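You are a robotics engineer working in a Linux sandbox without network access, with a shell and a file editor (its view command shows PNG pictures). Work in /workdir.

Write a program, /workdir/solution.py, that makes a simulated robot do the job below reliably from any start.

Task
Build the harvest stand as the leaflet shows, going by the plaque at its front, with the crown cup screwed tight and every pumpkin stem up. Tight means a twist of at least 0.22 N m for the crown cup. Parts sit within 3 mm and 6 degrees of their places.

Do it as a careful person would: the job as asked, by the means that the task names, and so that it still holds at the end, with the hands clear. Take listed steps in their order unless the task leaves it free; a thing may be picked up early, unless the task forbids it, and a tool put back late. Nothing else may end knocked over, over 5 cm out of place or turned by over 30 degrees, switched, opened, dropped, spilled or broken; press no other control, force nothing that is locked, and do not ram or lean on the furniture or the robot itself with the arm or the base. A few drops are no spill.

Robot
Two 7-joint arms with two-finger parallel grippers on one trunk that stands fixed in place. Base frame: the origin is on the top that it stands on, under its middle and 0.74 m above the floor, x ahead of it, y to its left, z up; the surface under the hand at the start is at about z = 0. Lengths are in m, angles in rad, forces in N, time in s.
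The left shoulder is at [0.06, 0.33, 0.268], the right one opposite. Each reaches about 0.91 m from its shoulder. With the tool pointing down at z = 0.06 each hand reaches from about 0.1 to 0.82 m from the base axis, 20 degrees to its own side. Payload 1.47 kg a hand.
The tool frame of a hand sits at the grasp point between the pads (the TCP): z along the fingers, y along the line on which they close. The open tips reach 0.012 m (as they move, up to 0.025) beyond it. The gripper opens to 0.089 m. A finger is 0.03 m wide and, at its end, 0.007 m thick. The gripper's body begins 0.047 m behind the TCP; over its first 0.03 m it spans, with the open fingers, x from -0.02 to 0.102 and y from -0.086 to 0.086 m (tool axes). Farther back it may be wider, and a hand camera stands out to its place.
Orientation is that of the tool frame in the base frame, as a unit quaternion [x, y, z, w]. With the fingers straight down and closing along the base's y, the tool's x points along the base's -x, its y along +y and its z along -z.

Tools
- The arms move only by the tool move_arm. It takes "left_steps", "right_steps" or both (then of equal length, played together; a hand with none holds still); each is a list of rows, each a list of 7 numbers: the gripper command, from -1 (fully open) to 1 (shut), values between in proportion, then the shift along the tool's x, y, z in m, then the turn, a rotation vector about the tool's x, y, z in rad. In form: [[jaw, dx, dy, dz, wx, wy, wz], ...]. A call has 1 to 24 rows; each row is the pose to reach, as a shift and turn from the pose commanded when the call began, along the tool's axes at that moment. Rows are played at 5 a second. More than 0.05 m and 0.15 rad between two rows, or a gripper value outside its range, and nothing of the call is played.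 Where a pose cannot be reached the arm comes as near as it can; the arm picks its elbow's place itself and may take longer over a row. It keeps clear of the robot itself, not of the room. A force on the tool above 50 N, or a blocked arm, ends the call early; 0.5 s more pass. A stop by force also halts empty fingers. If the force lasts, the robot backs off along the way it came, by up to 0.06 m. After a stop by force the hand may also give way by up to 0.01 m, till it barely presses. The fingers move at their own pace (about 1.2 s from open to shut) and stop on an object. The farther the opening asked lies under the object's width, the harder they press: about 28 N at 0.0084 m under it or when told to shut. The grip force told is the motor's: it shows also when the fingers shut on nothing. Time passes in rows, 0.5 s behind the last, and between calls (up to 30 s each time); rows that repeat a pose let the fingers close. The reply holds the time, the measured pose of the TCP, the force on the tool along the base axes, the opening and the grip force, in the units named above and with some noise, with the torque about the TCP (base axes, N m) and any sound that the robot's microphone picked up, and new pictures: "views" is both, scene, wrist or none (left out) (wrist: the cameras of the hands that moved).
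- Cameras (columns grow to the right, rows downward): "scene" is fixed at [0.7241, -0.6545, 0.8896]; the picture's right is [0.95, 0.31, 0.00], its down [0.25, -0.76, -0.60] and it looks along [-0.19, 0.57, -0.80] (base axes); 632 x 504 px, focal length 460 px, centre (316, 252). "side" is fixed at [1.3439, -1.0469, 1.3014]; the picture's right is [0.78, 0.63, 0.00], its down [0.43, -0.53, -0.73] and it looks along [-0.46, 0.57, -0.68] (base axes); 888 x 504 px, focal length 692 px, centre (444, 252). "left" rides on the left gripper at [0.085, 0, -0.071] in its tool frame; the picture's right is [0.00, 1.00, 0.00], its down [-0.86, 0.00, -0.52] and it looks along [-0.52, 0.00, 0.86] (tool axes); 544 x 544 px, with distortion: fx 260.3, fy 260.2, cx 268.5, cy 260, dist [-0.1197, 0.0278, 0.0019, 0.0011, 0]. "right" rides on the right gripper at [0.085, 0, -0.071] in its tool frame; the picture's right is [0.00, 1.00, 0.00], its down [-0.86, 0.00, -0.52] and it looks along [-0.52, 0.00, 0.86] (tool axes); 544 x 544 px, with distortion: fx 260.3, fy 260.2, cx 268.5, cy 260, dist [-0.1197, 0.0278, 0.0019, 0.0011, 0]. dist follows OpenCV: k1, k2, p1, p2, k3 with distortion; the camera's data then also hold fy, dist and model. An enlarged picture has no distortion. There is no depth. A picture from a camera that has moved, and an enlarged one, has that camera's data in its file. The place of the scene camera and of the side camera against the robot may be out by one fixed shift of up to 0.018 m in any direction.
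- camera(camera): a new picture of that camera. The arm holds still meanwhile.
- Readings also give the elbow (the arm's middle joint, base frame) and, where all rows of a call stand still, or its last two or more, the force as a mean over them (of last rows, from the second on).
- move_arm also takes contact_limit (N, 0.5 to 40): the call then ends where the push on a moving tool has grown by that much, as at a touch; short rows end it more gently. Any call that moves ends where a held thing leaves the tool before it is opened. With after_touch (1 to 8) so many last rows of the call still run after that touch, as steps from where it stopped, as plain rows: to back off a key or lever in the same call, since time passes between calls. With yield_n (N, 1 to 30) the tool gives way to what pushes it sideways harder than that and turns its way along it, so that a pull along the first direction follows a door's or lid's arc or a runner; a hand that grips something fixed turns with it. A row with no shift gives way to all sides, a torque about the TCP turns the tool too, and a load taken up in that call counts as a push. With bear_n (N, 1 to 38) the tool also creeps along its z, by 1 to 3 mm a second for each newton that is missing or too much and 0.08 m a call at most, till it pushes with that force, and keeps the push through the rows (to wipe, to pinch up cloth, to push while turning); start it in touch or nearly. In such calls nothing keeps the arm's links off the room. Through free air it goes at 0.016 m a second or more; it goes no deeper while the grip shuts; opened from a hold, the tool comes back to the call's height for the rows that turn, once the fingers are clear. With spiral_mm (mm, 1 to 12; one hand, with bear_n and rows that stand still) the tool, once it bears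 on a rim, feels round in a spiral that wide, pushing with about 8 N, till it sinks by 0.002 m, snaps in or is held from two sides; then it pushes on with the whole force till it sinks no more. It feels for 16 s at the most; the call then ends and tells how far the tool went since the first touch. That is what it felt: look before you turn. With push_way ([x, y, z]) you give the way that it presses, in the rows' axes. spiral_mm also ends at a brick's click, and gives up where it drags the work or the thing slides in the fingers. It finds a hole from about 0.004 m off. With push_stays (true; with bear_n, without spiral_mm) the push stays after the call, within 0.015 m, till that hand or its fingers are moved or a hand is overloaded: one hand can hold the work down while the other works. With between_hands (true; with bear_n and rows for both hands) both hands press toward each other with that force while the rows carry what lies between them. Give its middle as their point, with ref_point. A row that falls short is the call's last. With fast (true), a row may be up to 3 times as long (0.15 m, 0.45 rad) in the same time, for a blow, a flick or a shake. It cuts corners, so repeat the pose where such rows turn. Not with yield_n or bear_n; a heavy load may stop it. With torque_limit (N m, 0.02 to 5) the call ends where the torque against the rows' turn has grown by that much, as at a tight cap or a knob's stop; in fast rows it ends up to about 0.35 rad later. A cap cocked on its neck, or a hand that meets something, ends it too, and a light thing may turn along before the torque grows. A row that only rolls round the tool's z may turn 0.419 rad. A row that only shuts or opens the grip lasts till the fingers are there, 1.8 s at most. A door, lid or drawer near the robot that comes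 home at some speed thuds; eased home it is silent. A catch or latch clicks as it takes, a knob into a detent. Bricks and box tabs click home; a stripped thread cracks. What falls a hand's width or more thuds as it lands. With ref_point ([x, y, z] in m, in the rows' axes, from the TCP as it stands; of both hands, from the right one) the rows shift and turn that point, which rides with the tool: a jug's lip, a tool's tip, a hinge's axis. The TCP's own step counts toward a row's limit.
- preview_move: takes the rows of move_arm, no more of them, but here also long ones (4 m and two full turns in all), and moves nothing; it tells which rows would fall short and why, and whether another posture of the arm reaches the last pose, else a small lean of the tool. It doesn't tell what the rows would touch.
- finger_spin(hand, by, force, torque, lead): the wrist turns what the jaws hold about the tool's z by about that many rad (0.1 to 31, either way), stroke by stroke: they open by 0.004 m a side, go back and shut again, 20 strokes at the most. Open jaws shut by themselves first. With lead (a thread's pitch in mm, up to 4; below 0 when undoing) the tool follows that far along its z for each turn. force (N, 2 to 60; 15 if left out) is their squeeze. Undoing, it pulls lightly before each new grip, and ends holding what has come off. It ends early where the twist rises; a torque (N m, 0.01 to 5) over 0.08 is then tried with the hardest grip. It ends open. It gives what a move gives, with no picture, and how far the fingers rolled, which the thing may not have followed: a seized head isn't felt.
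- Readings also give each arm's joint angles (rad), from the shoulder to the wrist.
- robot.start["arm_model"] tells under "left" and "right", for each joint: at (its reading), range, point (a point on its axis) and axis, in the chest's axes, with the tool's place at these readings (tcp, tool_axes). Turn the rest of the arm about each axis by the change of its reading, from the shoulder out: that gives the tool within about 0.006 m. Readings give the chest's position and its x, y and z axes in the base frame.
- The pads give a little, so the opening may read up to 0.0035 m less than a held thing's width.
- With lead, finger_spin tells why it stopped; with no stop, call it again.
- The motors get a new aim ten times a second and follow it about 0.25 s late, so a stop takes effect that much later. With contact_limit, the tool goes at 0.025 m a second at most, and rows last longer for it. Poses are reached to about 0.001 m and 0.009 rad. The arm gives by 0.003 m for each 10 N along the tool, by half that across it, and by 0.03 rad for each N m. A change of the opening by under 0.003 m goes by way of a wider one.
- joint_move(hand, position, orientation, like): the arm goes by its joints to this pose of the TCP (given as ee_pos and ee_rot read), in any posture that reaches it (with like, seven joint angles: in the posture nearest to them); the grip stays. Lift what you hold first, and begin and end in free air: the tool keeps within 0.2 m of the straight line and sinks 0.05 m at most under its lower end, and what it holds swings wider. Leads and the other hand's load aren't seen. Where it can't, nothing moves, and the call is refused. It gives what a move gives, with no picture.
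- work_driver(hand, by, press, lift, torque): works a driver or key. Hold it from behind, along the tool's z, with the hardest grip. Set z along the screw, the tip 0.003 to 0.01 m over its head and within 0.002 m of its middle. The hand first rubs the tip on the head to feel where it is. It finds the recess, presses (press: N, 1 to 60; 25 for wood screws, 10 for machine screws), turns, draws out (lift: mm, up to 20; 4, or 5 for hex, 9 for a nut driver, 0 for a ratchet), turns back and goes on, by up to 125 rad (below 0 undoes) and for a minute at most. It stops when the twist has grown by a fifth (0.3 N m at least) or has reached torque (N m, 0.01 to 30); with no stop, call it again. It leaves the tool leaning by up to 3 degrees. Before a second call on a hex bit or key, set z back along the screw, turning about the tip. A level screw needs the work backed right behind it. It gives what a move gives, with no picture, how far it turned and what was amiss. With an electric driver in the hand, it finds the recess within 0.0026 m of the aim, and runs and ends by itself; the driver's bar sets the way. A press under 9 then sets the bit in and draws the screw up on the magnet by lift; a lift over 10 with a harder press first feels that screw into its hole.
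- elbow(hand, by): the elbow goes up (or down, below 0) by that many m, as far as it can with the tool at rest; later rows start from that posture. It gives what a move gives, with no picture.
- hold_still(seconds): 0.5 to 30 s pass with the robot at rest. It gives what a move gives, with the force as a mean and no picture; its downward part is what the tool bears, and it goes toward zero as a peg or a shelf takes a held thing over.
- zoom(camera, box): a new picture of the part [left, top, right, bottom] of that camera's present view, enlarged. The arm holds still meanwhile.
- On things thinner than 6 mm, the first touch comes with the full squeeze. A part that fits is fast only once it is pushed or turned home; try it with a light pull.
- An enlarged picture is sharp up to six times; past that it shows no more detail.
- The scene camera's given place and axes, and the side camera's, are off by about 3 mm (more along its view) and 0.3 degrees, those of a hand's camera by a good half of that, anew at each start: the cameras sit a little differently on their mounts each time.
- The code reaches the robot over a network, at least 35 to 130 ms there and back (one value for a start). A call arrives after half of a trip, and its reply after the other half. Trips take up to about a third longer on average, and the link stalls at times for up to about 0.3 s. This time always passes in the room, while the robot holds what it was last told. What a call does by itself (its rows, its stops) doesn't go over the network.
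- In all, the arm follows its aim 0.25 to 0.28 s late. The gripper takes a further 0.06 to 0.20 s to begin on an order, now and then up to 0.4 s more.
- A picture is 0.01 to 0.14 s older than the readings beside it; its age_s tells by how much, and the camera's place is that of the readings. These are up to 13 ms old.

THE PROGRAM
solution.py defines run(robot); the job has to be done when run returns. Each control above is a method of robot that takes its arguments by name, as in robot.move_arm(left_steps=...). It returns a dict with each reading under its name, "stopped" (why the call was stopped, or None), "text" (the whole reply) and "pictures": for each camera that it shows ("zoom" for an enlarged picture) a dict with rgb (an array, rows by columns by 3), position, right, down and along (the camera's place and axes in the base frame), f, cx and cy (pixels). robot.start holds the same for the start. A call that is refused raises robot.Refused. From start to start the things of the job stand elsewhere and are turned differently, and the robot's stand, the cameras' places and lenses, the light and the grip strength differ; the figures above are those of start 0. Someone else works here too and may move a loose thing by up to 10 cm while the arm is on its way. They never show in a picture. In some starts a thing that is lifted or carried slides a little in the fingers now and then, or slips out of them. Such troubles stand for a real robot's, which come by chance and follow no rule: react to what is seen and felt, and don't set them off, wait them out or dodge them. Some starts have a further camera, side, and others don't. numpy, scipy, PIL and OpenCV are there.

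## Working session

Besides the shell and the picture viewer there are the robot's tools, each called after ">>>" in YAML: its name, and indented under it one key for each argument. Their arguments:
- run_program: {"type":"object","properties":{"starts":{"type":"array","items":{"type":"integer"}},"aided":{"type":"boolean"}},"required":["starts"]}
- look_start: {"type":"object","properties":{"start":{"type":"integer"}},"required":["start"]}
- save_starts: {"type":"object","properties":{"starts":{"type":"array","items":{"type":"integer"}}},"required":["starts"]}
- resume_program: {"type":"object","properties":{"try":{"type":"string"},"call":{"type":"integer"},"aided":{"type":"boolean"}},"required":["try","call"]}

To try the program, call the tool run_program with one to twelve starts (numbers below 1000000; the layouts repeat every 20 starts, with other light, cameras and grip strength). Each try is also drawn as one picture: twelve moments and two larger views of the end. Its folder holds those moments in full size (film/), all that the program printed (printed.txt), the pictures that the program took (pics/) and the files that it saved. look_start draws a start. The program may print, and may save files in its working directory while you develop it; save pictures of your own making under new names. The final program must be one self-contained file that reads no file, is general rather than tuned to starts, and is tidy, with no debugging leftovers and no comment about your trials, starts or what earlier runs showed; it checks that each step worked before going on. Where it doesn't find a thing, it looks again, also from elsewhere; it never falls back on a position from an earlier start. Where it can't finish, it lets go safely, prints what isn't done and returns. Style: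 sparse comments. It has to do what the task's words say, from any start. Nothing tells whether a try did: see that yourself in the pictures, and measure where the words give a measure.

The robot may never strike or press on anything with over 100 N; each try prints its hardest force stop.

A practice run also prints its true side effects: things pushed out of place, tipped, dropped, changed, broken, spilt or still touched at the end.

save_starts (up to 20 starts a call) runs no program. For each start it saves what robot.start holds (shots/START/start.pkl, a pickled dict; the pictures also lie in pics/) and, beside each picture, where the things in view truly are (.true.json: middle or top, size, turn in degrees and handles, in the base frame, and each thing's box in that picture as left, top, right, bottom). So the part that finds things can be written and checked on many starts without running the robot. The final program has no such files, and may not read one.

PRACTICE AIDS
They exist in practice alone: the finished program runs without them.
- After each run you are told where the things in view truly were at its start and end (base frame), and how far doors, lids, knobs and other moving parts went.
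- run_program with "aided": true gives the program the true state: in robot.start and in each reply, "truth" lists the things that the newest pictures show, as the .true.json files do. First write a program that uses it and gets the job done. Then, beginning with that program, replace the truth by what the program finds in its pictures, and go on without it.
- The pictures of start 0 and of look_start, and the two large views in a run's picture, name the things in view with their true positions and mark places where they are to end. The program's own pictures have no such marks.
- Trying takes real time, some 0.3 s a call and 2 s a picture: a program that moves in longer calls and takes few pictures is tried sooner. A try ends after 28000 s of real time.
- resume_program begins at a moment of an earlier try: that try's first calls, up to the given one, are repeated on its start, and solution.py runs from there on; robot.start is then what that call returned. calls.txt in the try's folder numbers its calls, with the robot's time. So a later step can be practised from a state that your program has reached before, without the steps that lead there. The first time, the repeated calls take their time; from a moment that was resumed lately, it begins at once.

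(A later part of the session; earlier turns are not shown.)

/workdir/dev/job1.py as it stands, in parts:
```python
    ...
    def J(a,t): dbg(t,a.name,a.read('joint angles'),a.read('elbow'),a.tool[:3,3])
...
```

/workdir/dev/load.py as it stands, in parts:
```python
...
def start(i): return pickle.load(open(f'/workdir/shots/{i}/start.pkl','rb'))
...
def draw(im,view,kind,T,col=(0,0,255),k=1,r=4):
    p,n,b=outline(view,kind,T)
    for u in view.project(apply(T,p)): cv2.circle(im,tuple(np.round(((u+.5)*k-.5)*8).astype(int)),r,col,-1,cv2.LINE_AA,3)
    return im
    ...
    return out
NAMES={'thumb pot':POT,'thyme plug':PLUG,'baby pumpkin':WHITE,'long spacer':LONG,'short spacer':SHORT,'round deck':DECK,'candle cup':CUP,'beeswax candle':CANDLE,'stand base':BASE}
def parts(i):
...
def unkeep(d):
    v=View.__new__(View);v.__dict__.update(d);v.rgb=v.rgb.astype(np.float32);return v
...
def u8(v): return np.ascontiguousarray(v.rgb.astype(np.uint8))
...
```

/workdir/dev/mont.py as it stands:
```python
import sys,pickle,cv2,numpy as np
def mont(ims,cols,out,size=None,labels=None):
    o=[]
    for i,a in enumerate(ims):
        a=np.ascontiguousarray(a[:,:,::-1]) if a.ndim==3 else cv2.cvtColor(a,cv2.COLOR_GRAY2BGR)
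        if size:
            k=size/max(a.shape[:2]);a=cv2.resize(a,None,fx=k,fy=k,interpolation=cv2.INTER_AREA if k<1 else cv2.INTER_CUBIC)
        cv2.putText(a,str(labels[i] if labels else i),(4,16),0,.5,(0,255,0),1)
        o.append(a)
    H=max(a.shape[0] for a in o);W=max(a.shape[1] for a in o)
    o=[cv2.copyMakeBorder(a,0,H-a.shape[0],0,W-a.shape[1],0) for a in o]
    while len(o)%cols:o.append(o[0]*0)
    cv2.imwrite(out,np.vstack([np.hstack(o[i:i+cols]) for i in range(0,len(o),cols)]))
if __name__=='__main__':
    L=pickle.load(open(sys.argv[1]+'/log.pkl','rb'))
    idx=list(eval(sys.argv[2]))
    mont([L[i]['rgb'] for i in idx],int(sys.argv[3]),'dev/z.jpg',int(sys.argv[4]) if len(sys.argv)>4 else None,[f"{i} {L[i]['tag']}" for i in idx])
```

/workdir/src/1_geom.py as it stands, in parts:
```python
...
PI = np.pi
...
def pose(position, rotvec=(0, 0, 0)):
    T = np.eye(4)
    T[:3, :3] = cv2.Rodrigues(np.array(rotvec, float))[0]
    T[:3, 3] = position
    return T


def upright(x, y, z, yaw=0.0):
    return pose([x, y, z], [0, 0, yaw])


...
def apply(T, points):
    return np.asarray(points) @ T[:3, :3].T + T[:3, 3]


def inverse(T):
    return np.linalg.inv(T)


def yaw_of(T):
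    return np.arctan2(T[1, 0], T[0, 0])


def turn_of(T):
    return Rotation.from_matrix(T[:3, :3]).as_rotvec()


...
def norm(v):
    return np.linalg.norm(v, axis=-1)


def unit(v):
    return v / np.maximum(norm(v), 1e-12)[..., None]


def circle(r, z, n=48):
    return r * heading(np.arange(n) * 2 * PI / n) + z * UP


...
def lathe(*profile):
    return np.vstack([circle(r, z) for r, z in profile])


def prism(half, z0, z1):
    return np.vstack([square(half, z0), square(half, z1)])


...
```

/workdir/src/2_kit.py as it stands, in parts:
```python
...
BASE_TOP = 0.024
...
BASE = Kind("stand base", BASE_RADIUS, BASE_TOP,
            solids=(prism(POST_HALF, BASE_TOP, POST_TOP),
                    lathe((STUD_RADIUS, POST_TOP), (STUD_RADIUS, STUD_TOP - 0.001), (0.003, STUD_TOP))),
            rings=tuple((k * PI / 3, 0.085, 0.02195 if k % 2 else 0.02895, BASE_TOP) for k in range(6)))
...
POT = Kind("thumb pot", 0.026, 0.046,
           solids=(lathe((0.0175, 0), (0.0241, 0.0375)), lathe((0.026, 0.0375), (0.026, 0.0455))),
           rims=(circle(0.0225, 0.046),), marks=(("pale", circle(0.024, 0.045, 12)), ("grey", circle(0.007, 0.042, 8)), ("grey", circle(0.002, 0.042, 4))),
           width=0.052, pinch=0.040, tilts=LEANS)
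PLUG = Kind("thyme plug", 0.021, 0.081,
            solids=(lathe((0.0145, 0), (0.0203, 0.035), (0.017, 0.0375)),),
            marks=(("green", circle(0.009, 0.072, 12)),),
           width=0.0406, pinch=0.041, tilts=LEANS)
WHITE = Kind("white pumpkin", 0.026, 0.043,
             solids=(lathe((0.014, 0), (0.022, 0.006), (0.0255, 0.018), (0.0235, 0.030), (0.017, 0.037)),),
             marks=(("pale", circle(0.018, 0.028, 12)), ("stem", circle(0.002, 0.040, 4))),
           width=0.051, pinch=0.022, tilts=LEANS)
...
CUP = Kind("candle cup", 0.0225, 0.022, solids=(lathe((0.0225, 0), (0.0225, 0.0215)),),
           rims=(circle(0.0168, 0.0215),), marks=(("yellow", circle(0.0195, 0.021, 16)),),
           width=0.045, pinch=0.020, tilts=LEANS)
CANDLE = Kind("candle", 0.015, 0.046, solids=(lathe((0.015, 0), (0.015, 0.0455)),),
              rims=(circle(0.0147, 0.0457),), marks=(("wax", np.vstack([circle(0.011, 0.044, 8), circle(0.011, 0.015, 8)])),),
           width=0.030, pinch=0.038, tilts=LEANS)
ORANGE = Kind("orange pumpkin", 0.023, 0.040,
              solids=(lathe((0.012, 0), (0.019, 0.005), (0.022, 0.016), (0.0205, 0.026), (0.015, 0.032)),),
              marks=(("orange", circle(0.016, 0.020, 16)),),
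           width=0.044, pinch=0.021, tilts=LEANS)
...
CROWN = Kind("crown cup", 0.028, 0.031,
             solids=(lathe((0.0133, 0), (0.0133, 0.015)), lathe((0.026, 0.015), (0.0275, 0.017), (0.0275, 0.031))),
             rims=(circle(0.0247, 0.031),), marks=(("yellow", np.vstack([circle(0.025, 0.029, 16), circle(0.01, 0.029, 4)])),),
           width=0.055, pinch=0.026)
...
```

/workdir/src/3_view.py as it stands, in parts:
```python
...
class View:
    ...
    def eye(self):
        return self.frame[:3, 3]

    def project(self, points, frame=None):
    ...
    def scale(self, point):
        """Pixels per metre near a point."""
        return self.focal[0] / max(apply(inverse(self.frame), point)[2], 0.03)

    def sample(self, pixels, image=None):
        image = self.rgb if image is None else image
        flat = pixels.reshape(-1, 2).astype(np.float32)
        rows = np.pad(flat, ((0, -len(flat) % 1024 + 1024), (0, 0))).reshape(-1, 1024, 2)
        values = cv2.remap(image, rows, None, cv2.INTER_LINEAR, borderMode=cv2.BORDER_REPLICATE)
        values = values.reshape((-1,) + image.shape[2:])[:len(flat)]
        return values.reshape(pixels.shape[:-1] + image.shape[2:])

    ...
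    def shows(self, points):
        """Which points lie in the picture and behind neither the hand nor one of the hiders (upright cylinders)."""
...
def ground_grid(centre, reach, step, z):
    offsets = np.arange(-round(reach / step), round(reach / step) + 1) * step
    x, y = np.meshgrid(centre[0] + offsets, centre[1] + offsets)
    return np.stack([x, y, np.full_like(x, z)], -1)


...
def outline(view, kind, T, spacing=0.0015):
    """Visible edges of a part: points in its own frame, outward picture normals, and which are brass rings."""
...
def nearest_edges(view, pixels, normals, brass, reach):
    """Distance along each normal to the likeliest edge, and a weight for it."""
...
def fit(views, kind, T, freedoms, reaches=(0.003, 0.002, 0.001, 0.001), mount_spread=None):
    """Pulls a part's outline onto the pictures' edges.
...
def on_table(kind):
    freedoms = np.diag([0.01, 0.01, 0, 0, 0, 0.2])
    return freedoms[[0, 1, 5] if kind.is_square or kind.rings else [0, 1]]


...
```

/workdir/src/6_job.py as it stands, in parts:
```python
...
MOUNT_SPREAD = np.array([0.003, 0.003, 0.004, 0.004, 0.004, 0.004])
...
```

```bash
cd /workdir/dev && cat > ba.py <<'E'
from load import *
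from scipy.spatial import cKDTree
from dataclasses import replace
o=pickle.load(open('../runs/008_start0/out.pkl','rb'))
C=[(a,k,T,unkeep(v)) for a,k,T,v in o['close']]
def ba(views,make,p0,T0,yaw=False,mount=False,reaches=(.002,.001,.0006,.0004),prior=0.3,hands=None):
    n=len(p0);hs=sorted(set(hands)) if mount else []
    x=np.r_[p0,0,0,0,np.zeros(6*len(hs))];x0=x.copy();m0=[v.mount.copy() for v in views]
    def setx(x):
        if mount:
            for v,m,h in zip(views,m0,hands):
                i=n+3+6*hs.index(h);v.mount=m@pose(x[i:i+3]/1e3,x[i+3:i+6]/1e3)
        return make(*(x[:n]/1e3)),T0@upright(x[n]/1e3,x[n+1]/1e3,0,x[n+2]/100*yaw)
    for reach in reaches:
        K,T=setx(x);E=[]
        for v in views:
            p,nn,b=outline(v,K,T);px=v.project(apply(T,p));off,w=nearest_edges(v,px,nn,b,max(2,reach*v.scale(apply(T,p.mean(0)))))
            E.append((px+off[:,None]*nn,nn,w,px))
        def res(x):
            K,T=setx(x);r=[]
            for v,(e,nn,w,px0) in zip(views,E):
                p,n2,b=outline(v,K,T);px=v.project(apply(T,p));j=cKDTree(np.c_[px,n2*20]).query(np.c_[px0,nn*20])[1]
                r.append(w*np.sum((e-px[j])*unit(n2[j]+nn),1))
            return np.r_[np.concatenate(r),prior*(x-x0)]
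        for it in range(2):
            r=res(x);J=np.array([(res(x+d)-res(x-d))/.2 for d in .1*np.eye(len(x))]).T;J[np.abs(J).max(1)>40]=0;s=0*x
            for _ in range(10):
                w=1/(1+((r+J@s)/max(1,reach*1500))**2);w[-len(x):]=1;s=-np.linalg.solve((J.T*w)@J,(J.T*w)@r)
            x=x+s
    K,T=setx(x);print(x[:n],T[:3,3]*1e3,round(np.degrees(yaw_of(T)),2),'med',np.median(np.abs(res(x))).round(2))
    return K,T
def pics(views,K,T): return [draw(u8(v),v,K,T,(0,255,255),r=8) for v in views]
E
cat > a.py <<'E'
from ba import *
V=[c for c in C if c[1]=='stand base']
def mk(ph,pt,sr,st,s2,R,r1,r2): return replace(BASE,solids=(prism(ph,BASE_TOP,pt),lathe((sr,pt),(sr,st-.0008),(s2,st))),rims=(circle(s2,st),),rings=tuple((k*PI/3,R,r1 if k%2 else r2,BASE_TOP) for k in range(6)))
vs=[c[3] for c in V]
K,T=ba(vs,mk,[8,192,4,206,3.2,85,21.95,28.95],V[0][2],True,True,hands=[c[0] for c in V])
M={c[0]:c[3].mount for c in V}
for h in M: print(h,M[h][:3,3]*1e3,turn_of(M[h])*1e3)
pickle.dump(M,open('M.pkl','wb'))
ims=pics(vs[:2],K,T)
for c in C:c[3].mount=M[c[0]]
def go(kind,mk,p0,**k):
    V=[c for c in C if c[1]==kind.name];vs=[c[3] for c in V];print(kind.name,end=' ')
    K,T=ba(vs,lambda *p:replace(kind,**mk(*p)),p0,V[0][2],**k);ims.extend(pics(vs[:2],K,T))
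    print('   single',np.array([(fit([v],K,T,on_table(K))[0]-T)[:2,3]*1e3 for v in vs]).ravel())
go(POT,lambda a,b,c,d,e,f,g:dict(solids=(lathe((a,0),(b,c)),lathe((d,c),(d,e))),rims=(circle(f,g),)),[17.5,24.1,37.5,26,45.5,22.5,46])
go(CROWN,lambda a,b,c,d,e:dict(solids=(lathe((a,b),(a,c)),),rims=(circle(d,e),)),[27.5,16,30,25,30])
go(CUP,lambda a,b,c,d,e:dict(solids=(lathe((a,b),(a,c)),),rims=(circle(d,e),)),[22.5,1,21,17,22])
go(CANDLE,lambda a,b,c,d,e:dict(solids=(lathe((a,b),(a,c),(d,e)),),rims=(circle(d,e),)),[15,1,44,13.5,46])
go(WHITE,lambda a,b,c,d:dict(solids=(lathe(*[(a-b+b*np.cos(t),c+d*np.sin(t)) for t in np.linspace(-1.5,1.5,13)]),)),[25.5,13,18,18],reaches=(.003,.002,.002))
go(ORANGE,lambda a,b,c,d:dict(solids=(lathe(*[(a-b+b*np.cos(t),c+d*np.sin(t)) for t in np.linspace(-1.5,1.5,13)]),)),[22,11,16,16],reaches=(.003,.002,.002))
go(PLUG,lambda a,b,c,d:dict(solids=(lathe((a,0),(b,c),(d,.0375)),)),[14.5,20.3,35,17],reaches=(.002,.001,.001))
mont(ims,4,'z.jpg',480)
E
time python3 a.py
```

```text
[  8.03 196.17   3.86 211.84   3.07  87.95  22.7   29.95] [475.14 -45.06   0.  ] 0.02 med 0.39
right [ 0.21  0.9  -5.79] [-1.46  0.92  0.83]
left [  0.02   2.6  -12.23] [-3.85 -0.26 -0.29]
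thumb pot [17.48 25.87 42.17 26.81 46.72 23.36 51.06] [ 580.37 -367.21    8.  ] 0.0 med 0.42
   single [-0.02 -0.03 -0.07 -0.01 -0.08  0.08  0.11 -0.05]
crown cup [27.53 23.18 31.13 26.23 32.87] [589.59 378.85   8.  ] 0.0 med 1.02
   single [-0.44  0.46  0.41  0.74 -0.36  0.49 -0.35 -0.58]
candle cup [23.17  7.41 17.15 16.33 25.16] [521.78 156.95   8.  ] 0.0 med 0.36
   single [-0.02  0.1   0.09 -0.07 -0.01 -0.04 -0.02  0.01]
candle [15.61  5.28 49.22 13.97 51.43] [521.61 304.79   8.  ] 0.0 med 0.29
   single [ 0.01  0.05  0.03 -0.01 -0.1  -0.11 -0.07  0.08]
white pumpkin [27.07  9.42 22.55 15.58] [ 390.86 -378.89    8.  ] 0.0 med 3.34
   single [ 0.09  0.17 -0.04  0.03 -0.29 -0.18  0.27 -0.24]
orange pumpkin [22.52  7.63 19.81 13.61] [597.09 151.65   8.  ] 0.0 med 2.8
   single [ 0.11 -0.06 -0.03  0.09  0.22  0.21 -0.13 -0.23]
thyme plug [14.71 20.03 34.81 17.  ] [ 491.25 -371.56    8.  ] 0.0 med 1.76
   single [-0.01 -1.38 -0.77 -0.13  0.7   0.64  0.09 -1.51]
real	0m19.976s
user	0m20.784s
sys	0m0.239s
```

View /workdir/dev/z.jpg

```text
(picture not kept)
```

```bash
cd /workdir/dev && cat >> ba.py <<'E'
def ba2(groups,reaches=(.002,.001,.0006,.0004,.0004),focal=0,mount=1):
    # groups: (close-list, make, p0)
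    hs=['left','right'];x=[np.zeros(14)];sl=[];k=14
    for V,mk,p0 in groups: x.append(np.r_[p0,0,0,0]);sl.append(slice(k,k+len(p0)+3));k+=len(p0)+3
    x=np.concatenate(x);x0=x.copy()
    base={id(c[3]):(c[3].mount.copy(),c[3].focal.copy()) for g in groups for c in g[0]}
    def setx(x,g):
        V,mk,p0=groups[g];y=x[sl[g]]
        for h,_,_,v in V:
            i=7*hs.index(h);m,f=base[id(v)];v.mount=m@pose(x[i:i+3]/1e3*mount,x[i+3:i+6]/1e3*mount);v.focal=f*(1+focal*x[i+6]/1e3)
        K=mk(*(y[:-3]/1e3));return K,V[0][2]@upright(y[-3]/1e3,y[-2]/1e3,0,y[-1]/100*bool(K.rings))
    for reach in reaches:
        Js=[];rs=[]
        for g,(V,mk,p0) in enumerate(groups):
            K,T=setx(x,g);E=[];views=[c[3] for c in V]
            for v in views:
                p,nn,b=outline(v,K,T);px=v.project(apply(T,p));off,w=nearest_edges(v,px,nn,b,max(2,reach*v.scale(apply(T,p.mean(0)))))
                E.append((px+off[:,None]*nn,nn,w,px))
            def res(x):
                K,T=setx(x,g);r=[]
                for v,(e,nn,w,px0) in zip(views,E):
                    p,n2,b=outline(v,K,T);px=v.project(apply(T,p));j=cKDTree(np.c_[px,n2*20]).query(np.c_[px0,nn*20])[1]
                    r.append(w*np.sum((e-px[j])*unit(n2[j]+nn),1))
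                return np.concatenate(r)
            r=res(x);J=np.zeros((len(r),len(x)))
            for i in [*range(14),*range(sl[g].start,sl[g].stop)]:
                d=0*x;d[i]=.1;J[:,i]=(res(x+d)-res(x-d))/.2
            J[np.abs(J).max(1)>30]=0;Js.append(J);rs.append(r)
        J=np.vstack(Js+[.3*np.eye(len(x))]);r=np.r_[np.concatenate(rs),.3*(x-x0)];s=0*x
        for _ in range(15):
            w=1/(1+((r+J@s)/max(1,reach*1500))**2);w[-len(x):]=1;s=-np.linalg.solve((J.T*w)@J,(J.T*w)@r)
        x=x+s
    out=[]
    for g,(V,mk,p0) in enumerate(groups):
        K,T=setx(x,g);print(K.name,x[sl[g]][:-3],T[:3,3]*1e3,'med',np.median(np.abs(rs[g])).round(2));out.append(([c[3] for c in V],K,T))
    M={c[0]:c[3].mount for g in groups for c in g[0]}
    for h in M: print(h,M[h][:3,3]*1e3,turn_of(M[h])*1e3,x[7*hs.index(h)+6])
    return out,M
def G(kind,mk,p0): return ([c for c in C if c[1]==kind.name],lambda *p:replace(kind,**mk(*p)),p0)
E
cat > a.py <<'E'
from ba import *
gs=[G(BASE,lambda ph,pt,sr,s2,r1,r2:dict(solids=(prism(ph,BASE_TOP,pt),lathe((sr,pt),(sr,.2052),(s2,.206))),rims=(circle(s2,.206),),rings=tuple((k*PI/3,.085,r1 if k%2 else r2,BASE_TOP) for k in range(6))),[8,192,4,3.1,21.95,28.95]),
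G(POT,lambda a,b,c,d,e,f:dict(solids=(lathe((a,0),(b,c)),lathe((d,c),(d,e),(d-.001,.046))),rims=(circle(f,.046),)),[17.5,24.1,37.5,26,45,22.5]),
G(CUP,lambda a,b,c,d:dict(solids=(lathe((a-.001,0),(a,b),(a,c),(a-.001,.022)),),rims=(circle(d,.022),)),[22.5,1,21,16.8]),
G(CANDLE,lambda a,b,c,d:dict(solids=(lathe((a,b),(a,c),(d,.046)),),rims=(circle(d,.046),)),[15,1,44,13.5])]
out,M=ba2(gs,focal=int(sys.argv[1]))
pickle.dump(M,open('M.pkl','wb'))
E
python3 a.py 1; python3 a.py 0
```

```text
stand base [  7.73 191.1    3.72   2.95  21.93  28.95] [475.15 -45.08   0.  ] med 0.4
thumb pot [17.52 25.07 38.48 26.03 45.   22.45] [ 580.33 -367.2     8.  ] med 0.44
candle cup [22.24  3.37 20.64 16.68] [521.83 156.94   8.  ] med 0.58
candle [15.01  1.59 43.93 13.42] [521.6  304.76   8.  ] med 0.27
right [-0.03 -1.13  4.67] [ 0.57  2.36 -1.5 ] -1.0226225958954658
left [-0.21  0.23 -0.48] [-2.72  1.17 -2.6 ] -5.153925106810366
stand base [  7.74 191.15   3.74   2.96  21.93  28.95] [475.15 -45.08   0.  ] med 0.41
thumb pot [17.53 25.08 38.47 26.06 45.   22.47] [ 580.33 -367.2     8.  ] med 0.43
candle cup [22.29  3.29 20.62 16.72] [521.83 156.93   8.  ] med 0.6
candle [15.05  1.52 43.96 13.46] [521.6  304.76   8.  ] med 0.26
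right [ 0.04 -1.14  4.39] [ 0.54  1.91 -0.76] 0.0
left [-0.14  0.23 -1.85] [-2.7   0.72 -1.84] 0.0
```

```bash
cd /workdir/dev && cat > a.py <<'E'
from ba import *
M=pickle.load(open('M.pkl','rb'))
for c in C:c[3].mount=M[c[0]]
tor=lambda a,b,c,d:dict(solids=(lathe(*[(a-b+b*np.cos(t),c+d*np.sin(t)) for t in np.linspace(-1.5,1.5,13)]),))
gs=[G(CROWN,lambda a,b,c,d,e:dict(solids=(lathe((a,b),(a,c)),),rims=(circle(d,e),)),[27.3,18,30,24.3,31]),
G(WHITE,lambda a,b,c:tor(a,b,c,c),[26,11,17.5]),G(ORANGE,lambda a,b,c:tor(a,b,c,c),[22,9,15]),
G(PLUG,lambda a,b,c:dict(solids=(lathe((a,0),(b,c)),)),[16,21.5,39]),
G(CUP,lambda a,b,c,d,e:dict(solids=(lathe((a,b),(a,c),(e,.022)),),rims=(circle(d,.022),circle(e,.022))),[22.4,3,21,16.8,21.4]),
]
out,M=ba2(gs,mount=0,reaches=(.002,.0015,.001,.001))
ims=[]
for vs,K,T in out: ims+=pics(vs[1:3],K,T);print(K.name,np.array([(fit([v],K,T,on_table(K))[0]-T)[:2,3]*1e3 for v in vs]).ravel())
mont(ims,5,'z.jpg',400)
B=replace(BASE,solids=(prism(.00775,BASE_TOP,.1911),lathe((.00375,.1911),(.00375,.2052),(.003,.206))),rims=(circle(.00296,.206),))
for h in M:
    V=[c for c in C if c[1]==BASE.name and c[0]==h]
    for sel in ([0,1,2,3,6,7],[0,1,4,5,6,7],range(8)):
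        vs=[copy(V[i][3]) for i in sel]
        for v in vs:v.mount=np.eye(4)
        T,m=fit(vs,B,V[0][2]@pose([.002,.001,0]),on_table(B),(0.006, 0.004, 0.003, 0.002, 0.001, 0.0006,.0004),MOUNT_SPREAD)
        e=inverse(M[h])@vs[0].mount
        print(h,m,T[:2,3]*1e3,vs[0].mount[:3,3]*1e3,turn_of(vs[0].mount)*1e3,'err@.13',(apply(e,[0,.03,.13])-[0,.03,.13])*1e3)
E
python3 a.py
```

```text
crown cup [27.1  20.55 29.84 24.26 31.07] [589.75 378.86   8.  ] med 1.11
white pumpkin [26.   12.42 18.48] [ 390.8  -378.91    8.  ] med 2.43
orange pumpkin [21.77  9.78 15.33] [597.2  151.61   8.  ] med 2.29
thyme plug [16.72 20.33 41.79] [ 490.29 -372.31    8.  ] med 2.0
candle cup [22.32  3.83 20.41 16.68 21.33] [521.83 156.97   8.  ] med 0.64
left [-0.14  0.23 -1.85] [-2.7   0.72 -1.84] 0.0
right [ 0.04 -1.14  4.39] [ 0.54  1.91 -0.76] 0.0
crown cup [-0.29 -0.    0.09  0.   -0.08 -0.09  0.18  0.13]
white pumpkin [ 0.07  0.01  0.08  0.09 -0.   -0.01  0.07  0.01]
orange pumpkin [ 0.04 -0.   -0.04  0.05  0.15  0.38 -0.16 -0.19]
thyme plug [ 0.88  1.31 -1.22  1.08 -0.75 -0.8   0.85 -2.25]
candle cup [-0.04  0.01 -0.   -0.05  0.09 -0.06 -0.03  0.13]
left 0.8114686012268066 [475.2  -44.87] [ 0.26  0.34 -1.92] [-2.58 -1.85  3.31] err@.13 [-0.09  0.09 -0.07]
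left 0.8257317543029785 [475.07 -44.93] [-0.37  0.29 -1.9 ] [-2.19  1.44 -2.51] err@.13 [-0.12 -0.   -0.04]
left 0.7948530912399292 [475.16 -44.95] [-0.23  0.28 -1.89] [-2.52  1.02 -1.92] err@.13 [-0.05  0.03 -0.04]
right 0.8233447074890137 [475.19 -45.16] [ 0.16 -1.22  4.38] [0.13 1.14 0.5 ] err@.13 [-0.01 -0.03 -0.02]
right 0.8389014005661011 [475.16 -45.13] [ 0.15 -1.32  4.25] [-0.19  1.4   0.44] err@.13 [ 0.   -0.09 -0.16]
right 0.8262263536453247 [475.15 -45.18] [ 0.18 -1.25  4.4 ] [0.19 1.23 0.08] err@.13 [ 0.03 -0.06 -0.  ]
```

View /workdir/dev/z.jpg

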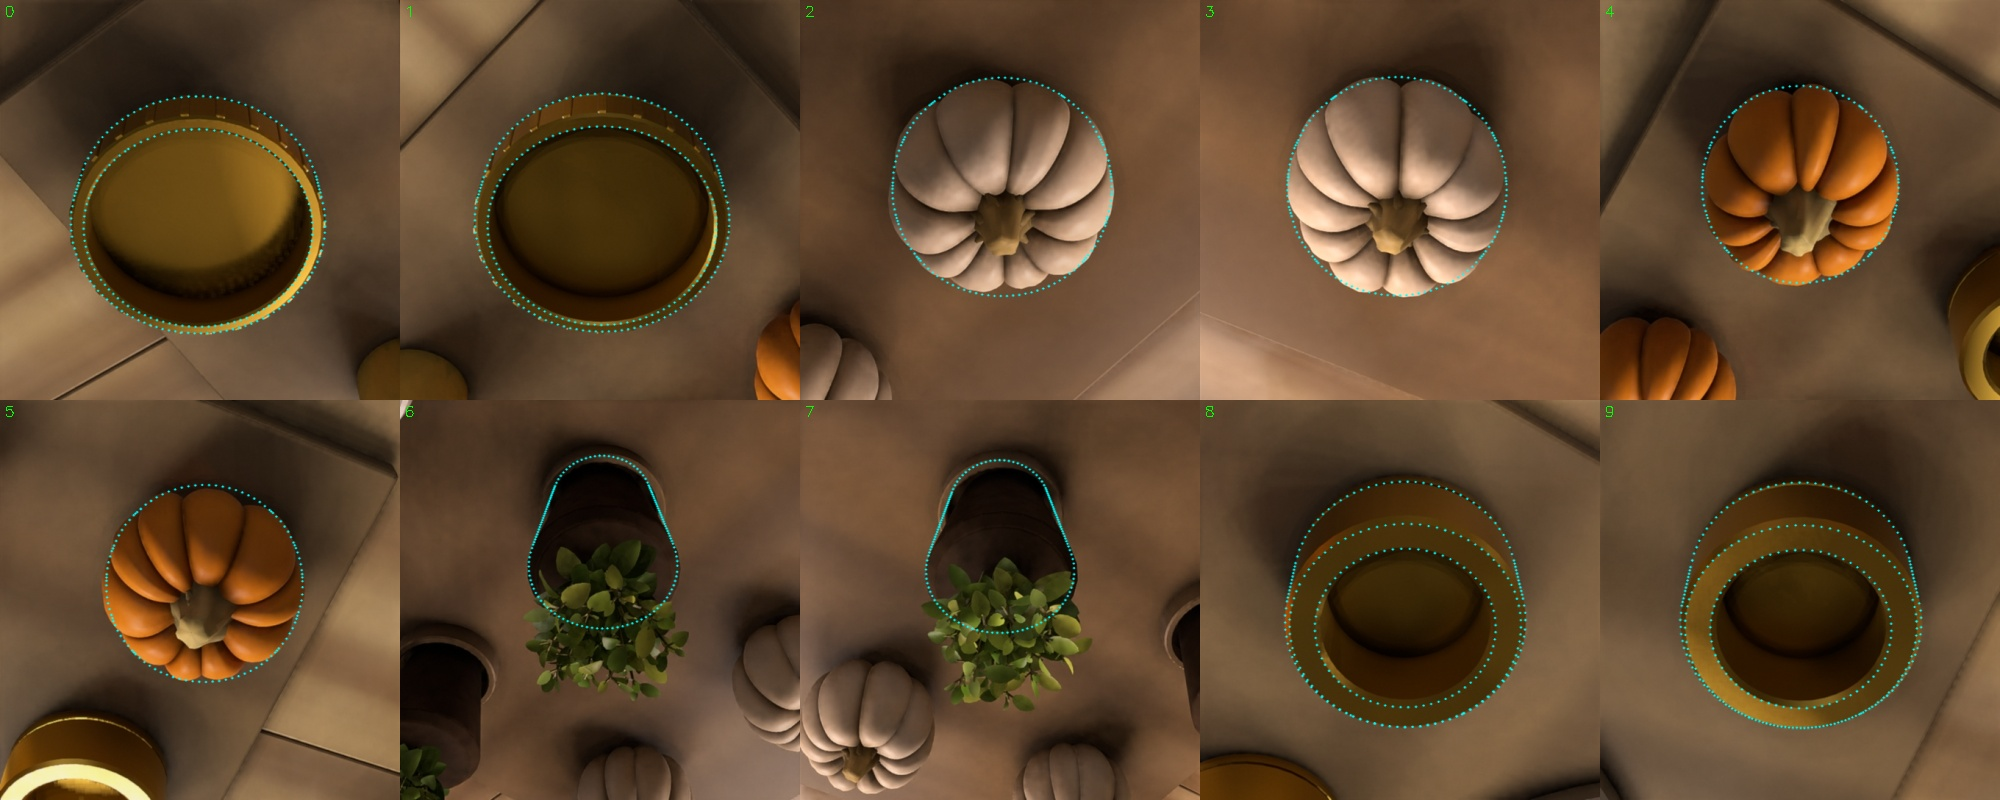

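```bash
cd /workdir/dev && cat > a.py <<'E'
from ba import *
M=pickle.load(open('M.pkl','rb'))
for c in C:c[3].mount=M[c[0]]
ims=[]
T=upright(.4912,-.3718,.008)
for c in C[4:8]:
    v=c[3];im=(255*(v.rgb/255)**.45).astype(np.uint8)[30:400,90:460];im=cv2.resize(im,None,fx=2,fy=2,interpolation=cv2.INTER_CUBIC)
    for r,z,col in((.0203,.035,(255,0,0)),(.021,.041,(0,255,255)),(.0205,.0085,(0,0,255)),(.0175,.0085,(0,0,255))):
        for u in v.project(apply(T,circle(r,z))): cv2.circle(im,tuple(((u+.5-[90,30])*2).astype(int)),1,col,-1)
    ims.append(im)
mont(ims,2,'z.jpg')
E
python3 a.py
```

```text
(no output)
```

View /workdir/dev/z.jpg

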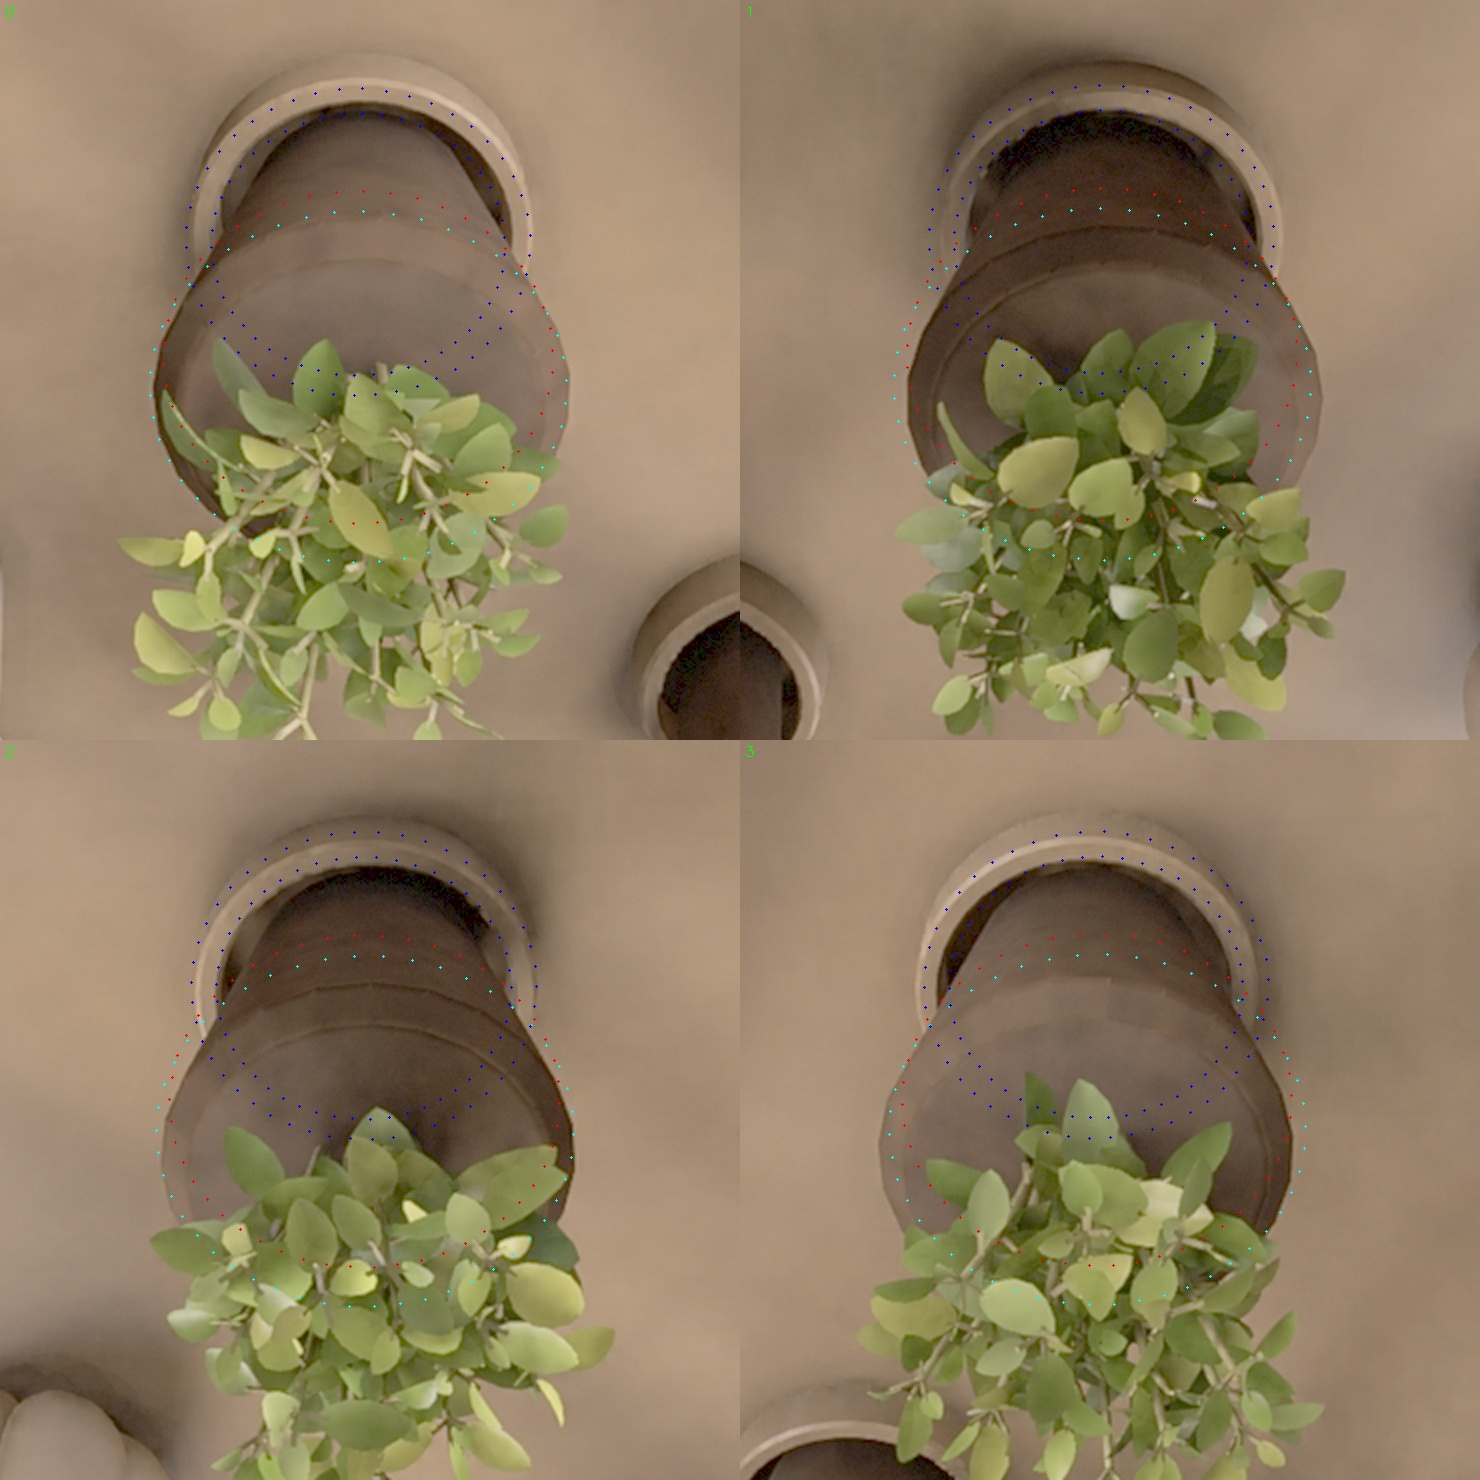

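```bash
cd /workdir/dev && cat > a.py <<'E'
from ba import *
M=pickle.load(open('M.pkl','rb'))
for c in C:c[3].mount=M[c[0]]
for i in range(4,8):
    C[i]=(C[i][0],C[i][1],upright(.4906,-.3722,.008),C[i][3]);C[i][3].hiders=[(.4906,-.3722,.017,.058,.089)]
gs=[G(PLUG,lambda a,b,c,d,e:dict(solids=(lathe((a,0),(b,c)),),rims=(circle(d,e),circle(b,c))),[15.5,20.1,43.5,17.3,46.5])]
out,M=ba2(gs,mount=0,reaches=(.0015,.001,.001,.0006))
ims=[]
for vs,K,T in out:
    print(K.name,np.array([(fit([v],K,T@pose([.002,.002,0]),on_table(K))[0]-T)[:2,3]*1e3 for v in vs]).ravel(),[fit([v],K,T,on_table(K))[1] for v in vs])
    for v in vs: v.rgb=255*(v.rgb/255)**.5
    ims+=pics(vs,K,T)
mont(ims,4,'z.jpg',450)
E
python3 a.py
```

```text
thyme plug [14.39 20.61 43.83 17.89 47.49] [ 490.36 -372.63    8.  ] med 0.78
right [ 0.04 -1.14  4.39] [ 0.54  1.91 -0.76] 0.0
thyme plug [-0.21 -0.02  0.02  0.06  0.26  0.06  0.04 -0.1 ] [0.7268639802932739, 0.8151415586471558, 0.8038343787193298, 0.7624226808547974]
```

View /workdir/dev/z.jpg

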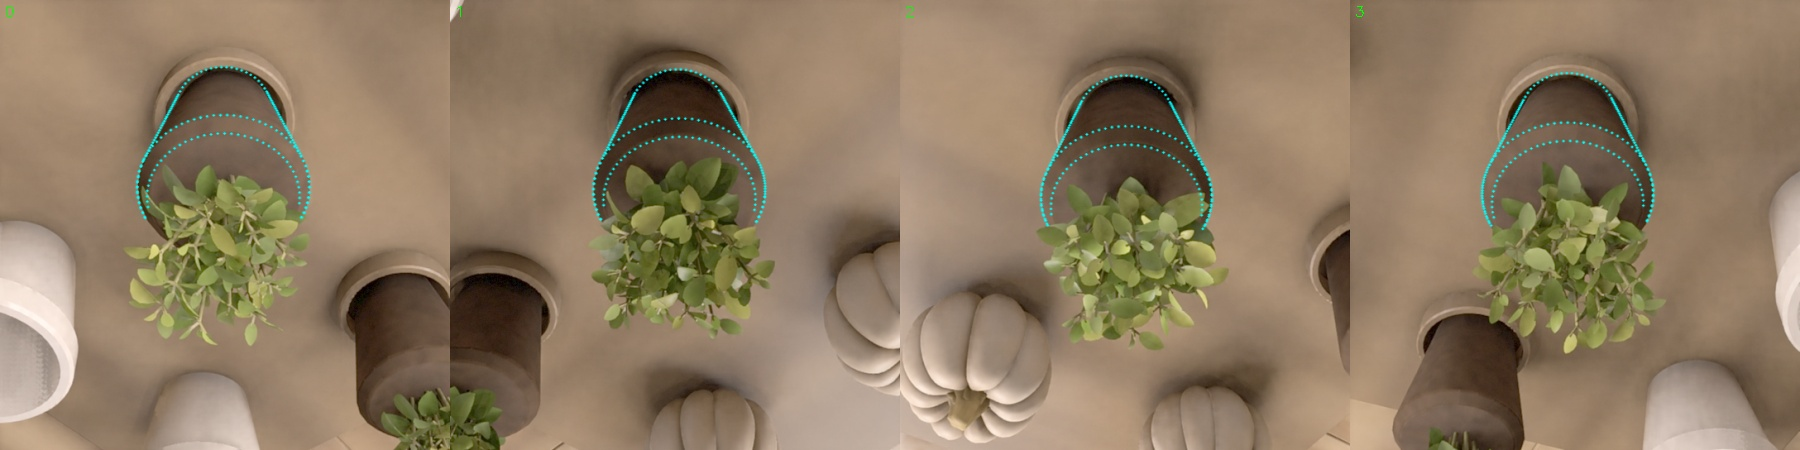

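```bash
cd /workdir/dev && cat > a.py <<'E'
from load import *
def stereo_points(first, second):
    """Points above the table, from two pictures whose cameras stand side by side along x."""
    step=0.0025
    grid = ground_grid(first.eye, 1.0, step, 0.0)
    flats=[v.sample(v.project(grid), np.sqrt(v.rgb[...,1]*255)).astype(np.uint8) for v in (first,second)]
    seen=first.shows(grid)&second.shows(grid)
    matcher=cv2.StereoSGBM_create(-16,96,7,400,1600,disp12MaxDiff=1,uniquenessRatio=25,speckleWindowSize=600,speckleRange=1)
    shift=matcher.compute(*flats)/16*step
    detail=cv2.blur(np.abs(cv2.Sobel(flats[0],cv2.CV_32F,1,0)),(7,7))
    share=np.maximum(shift,0)/(np.maximum(shift,0)+norm(second.eye-first.eye))
    pts=grid+share[...,None]*(first.eye-grid)
    ok=seen&(shift>0)&(detail>12)
    return pts,ok,flats[0]
ims=[]
for s in (0,1,17):
    o=pickle.load(open(f'../runs/008_start{s}/out.pkl','rb'))
    H=[]
    for a,b in o['pairs']:
        t=time.time()
        p,ok,f=stereo_points(unkeep(a),unkeep(b))
        im=cv2.applyColorMap((np.clip(p[...,2]/.3,0,1)*255).astype(np.uint8),cv2.COLORMAP_JET)[...,::-1]
        im=np.where((ok&(p[...,2]>.02))[...,None],im//2+f[...,None]//2,f[...,None]).astype(np.uint8)
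        ims.append(im[::-1].copy())
    print(time.time()-t)
mont(ims,6,'z.jpg',330)
E
python3 a.py
```

```text
1.1467585563659668
1.1827061176300049
1.2316946983337402
```

View /workdir/dev/z.jpg

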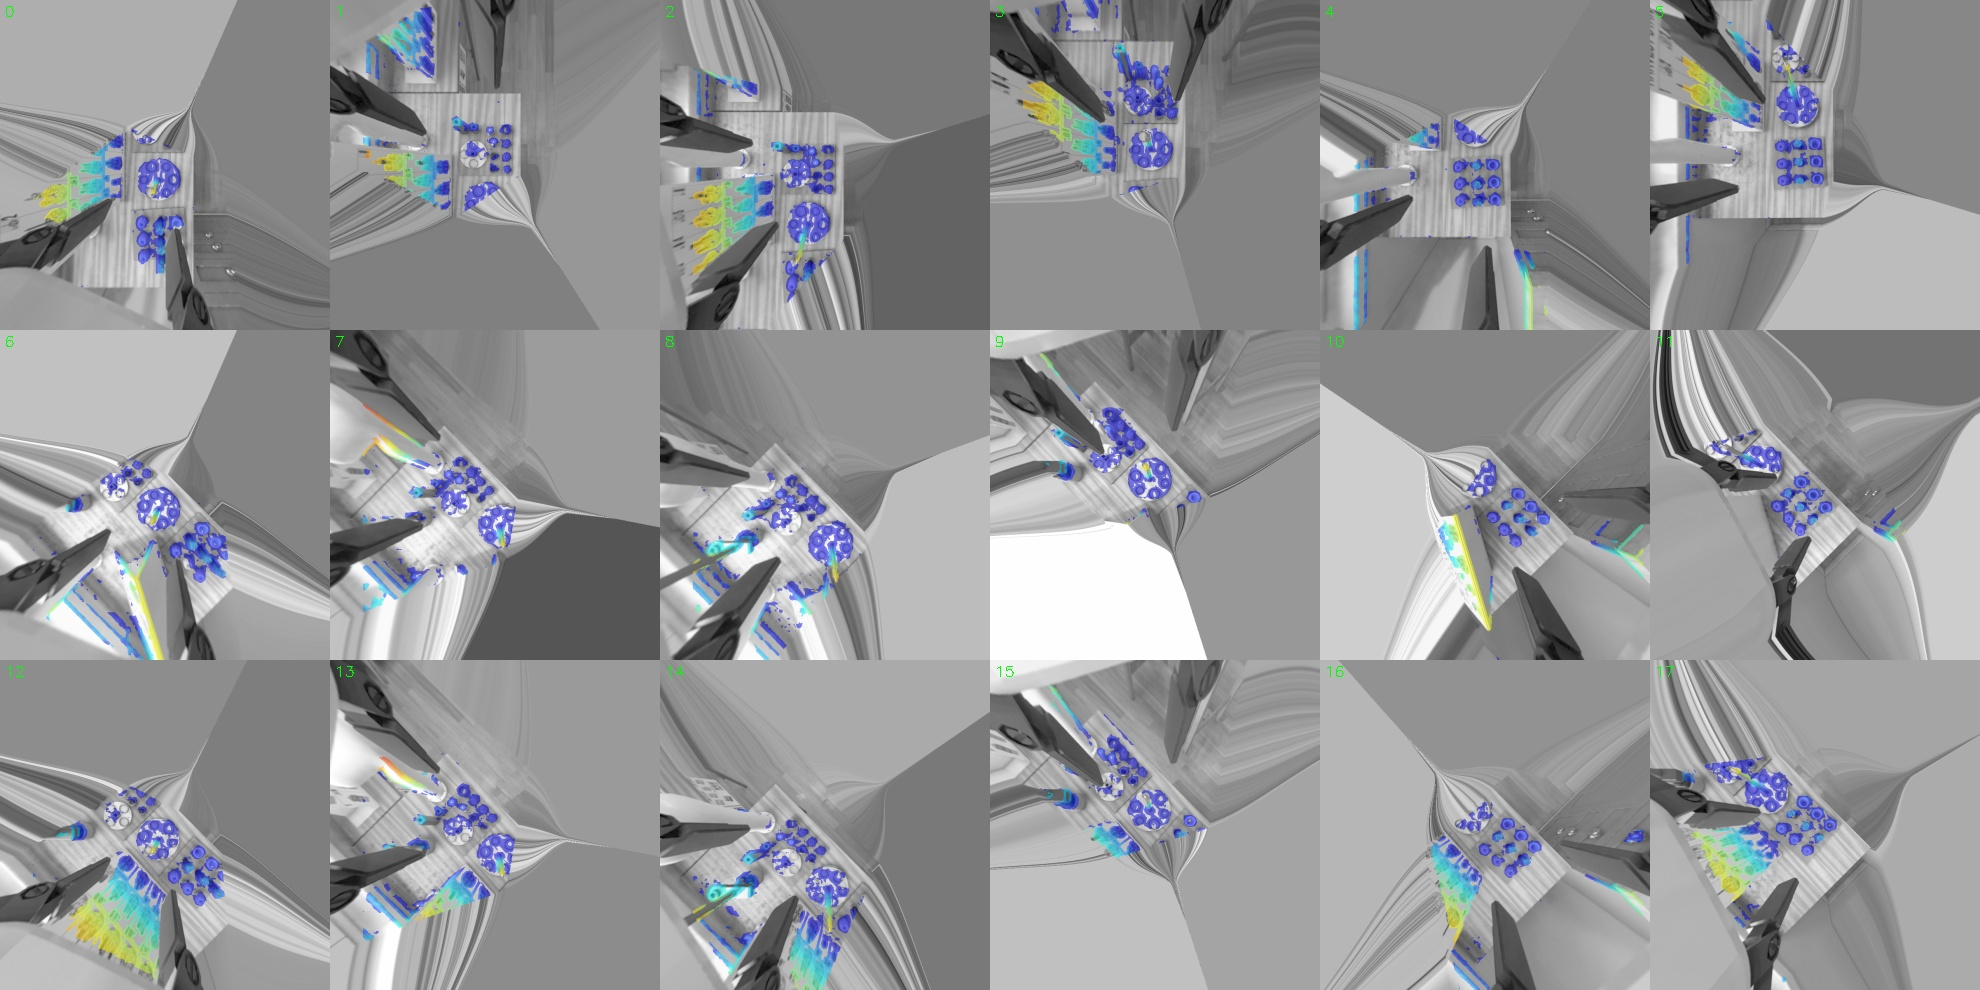

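```bash
cd /workdir/dev && cat > b.py <<'E'
from load import *
ims=[]
for s in (1,17):
    d=start(s);print(d['chest position'],d['chest axes'],list(d['pictures']),d['arm_model']['right']['point'][0],d['arm_model']['left']['point'][0])
    for c in('scene','side'):
        if c in d['pictures']: ims.append(d['pictures'][c]['rgb'])
mont(ims,2,'z.jpg')
E
python3 b.py
```

```text
[-0.0001, -0.0002, 0.268] [[1.0, 0.0004, 0.0], [-0.0004, 1.0, 0.0], [0.0, 0.0, 1.0]] ['scene', 'right', 'left', 'side'] [0.06, -0.33, 0.0] [0.06, 0.33, 0.0]
[-0.0, -0.0001, 0.2682] [[1.0, 0.0004, 0.0], [-0.0004, 1.0, 0.0], [0.0, 0.0, 1.0]] ['scene', 'right', 'left', 'side'] [0.06, -0.33, 0.0] [0.06, 0.33, 0.0]
```

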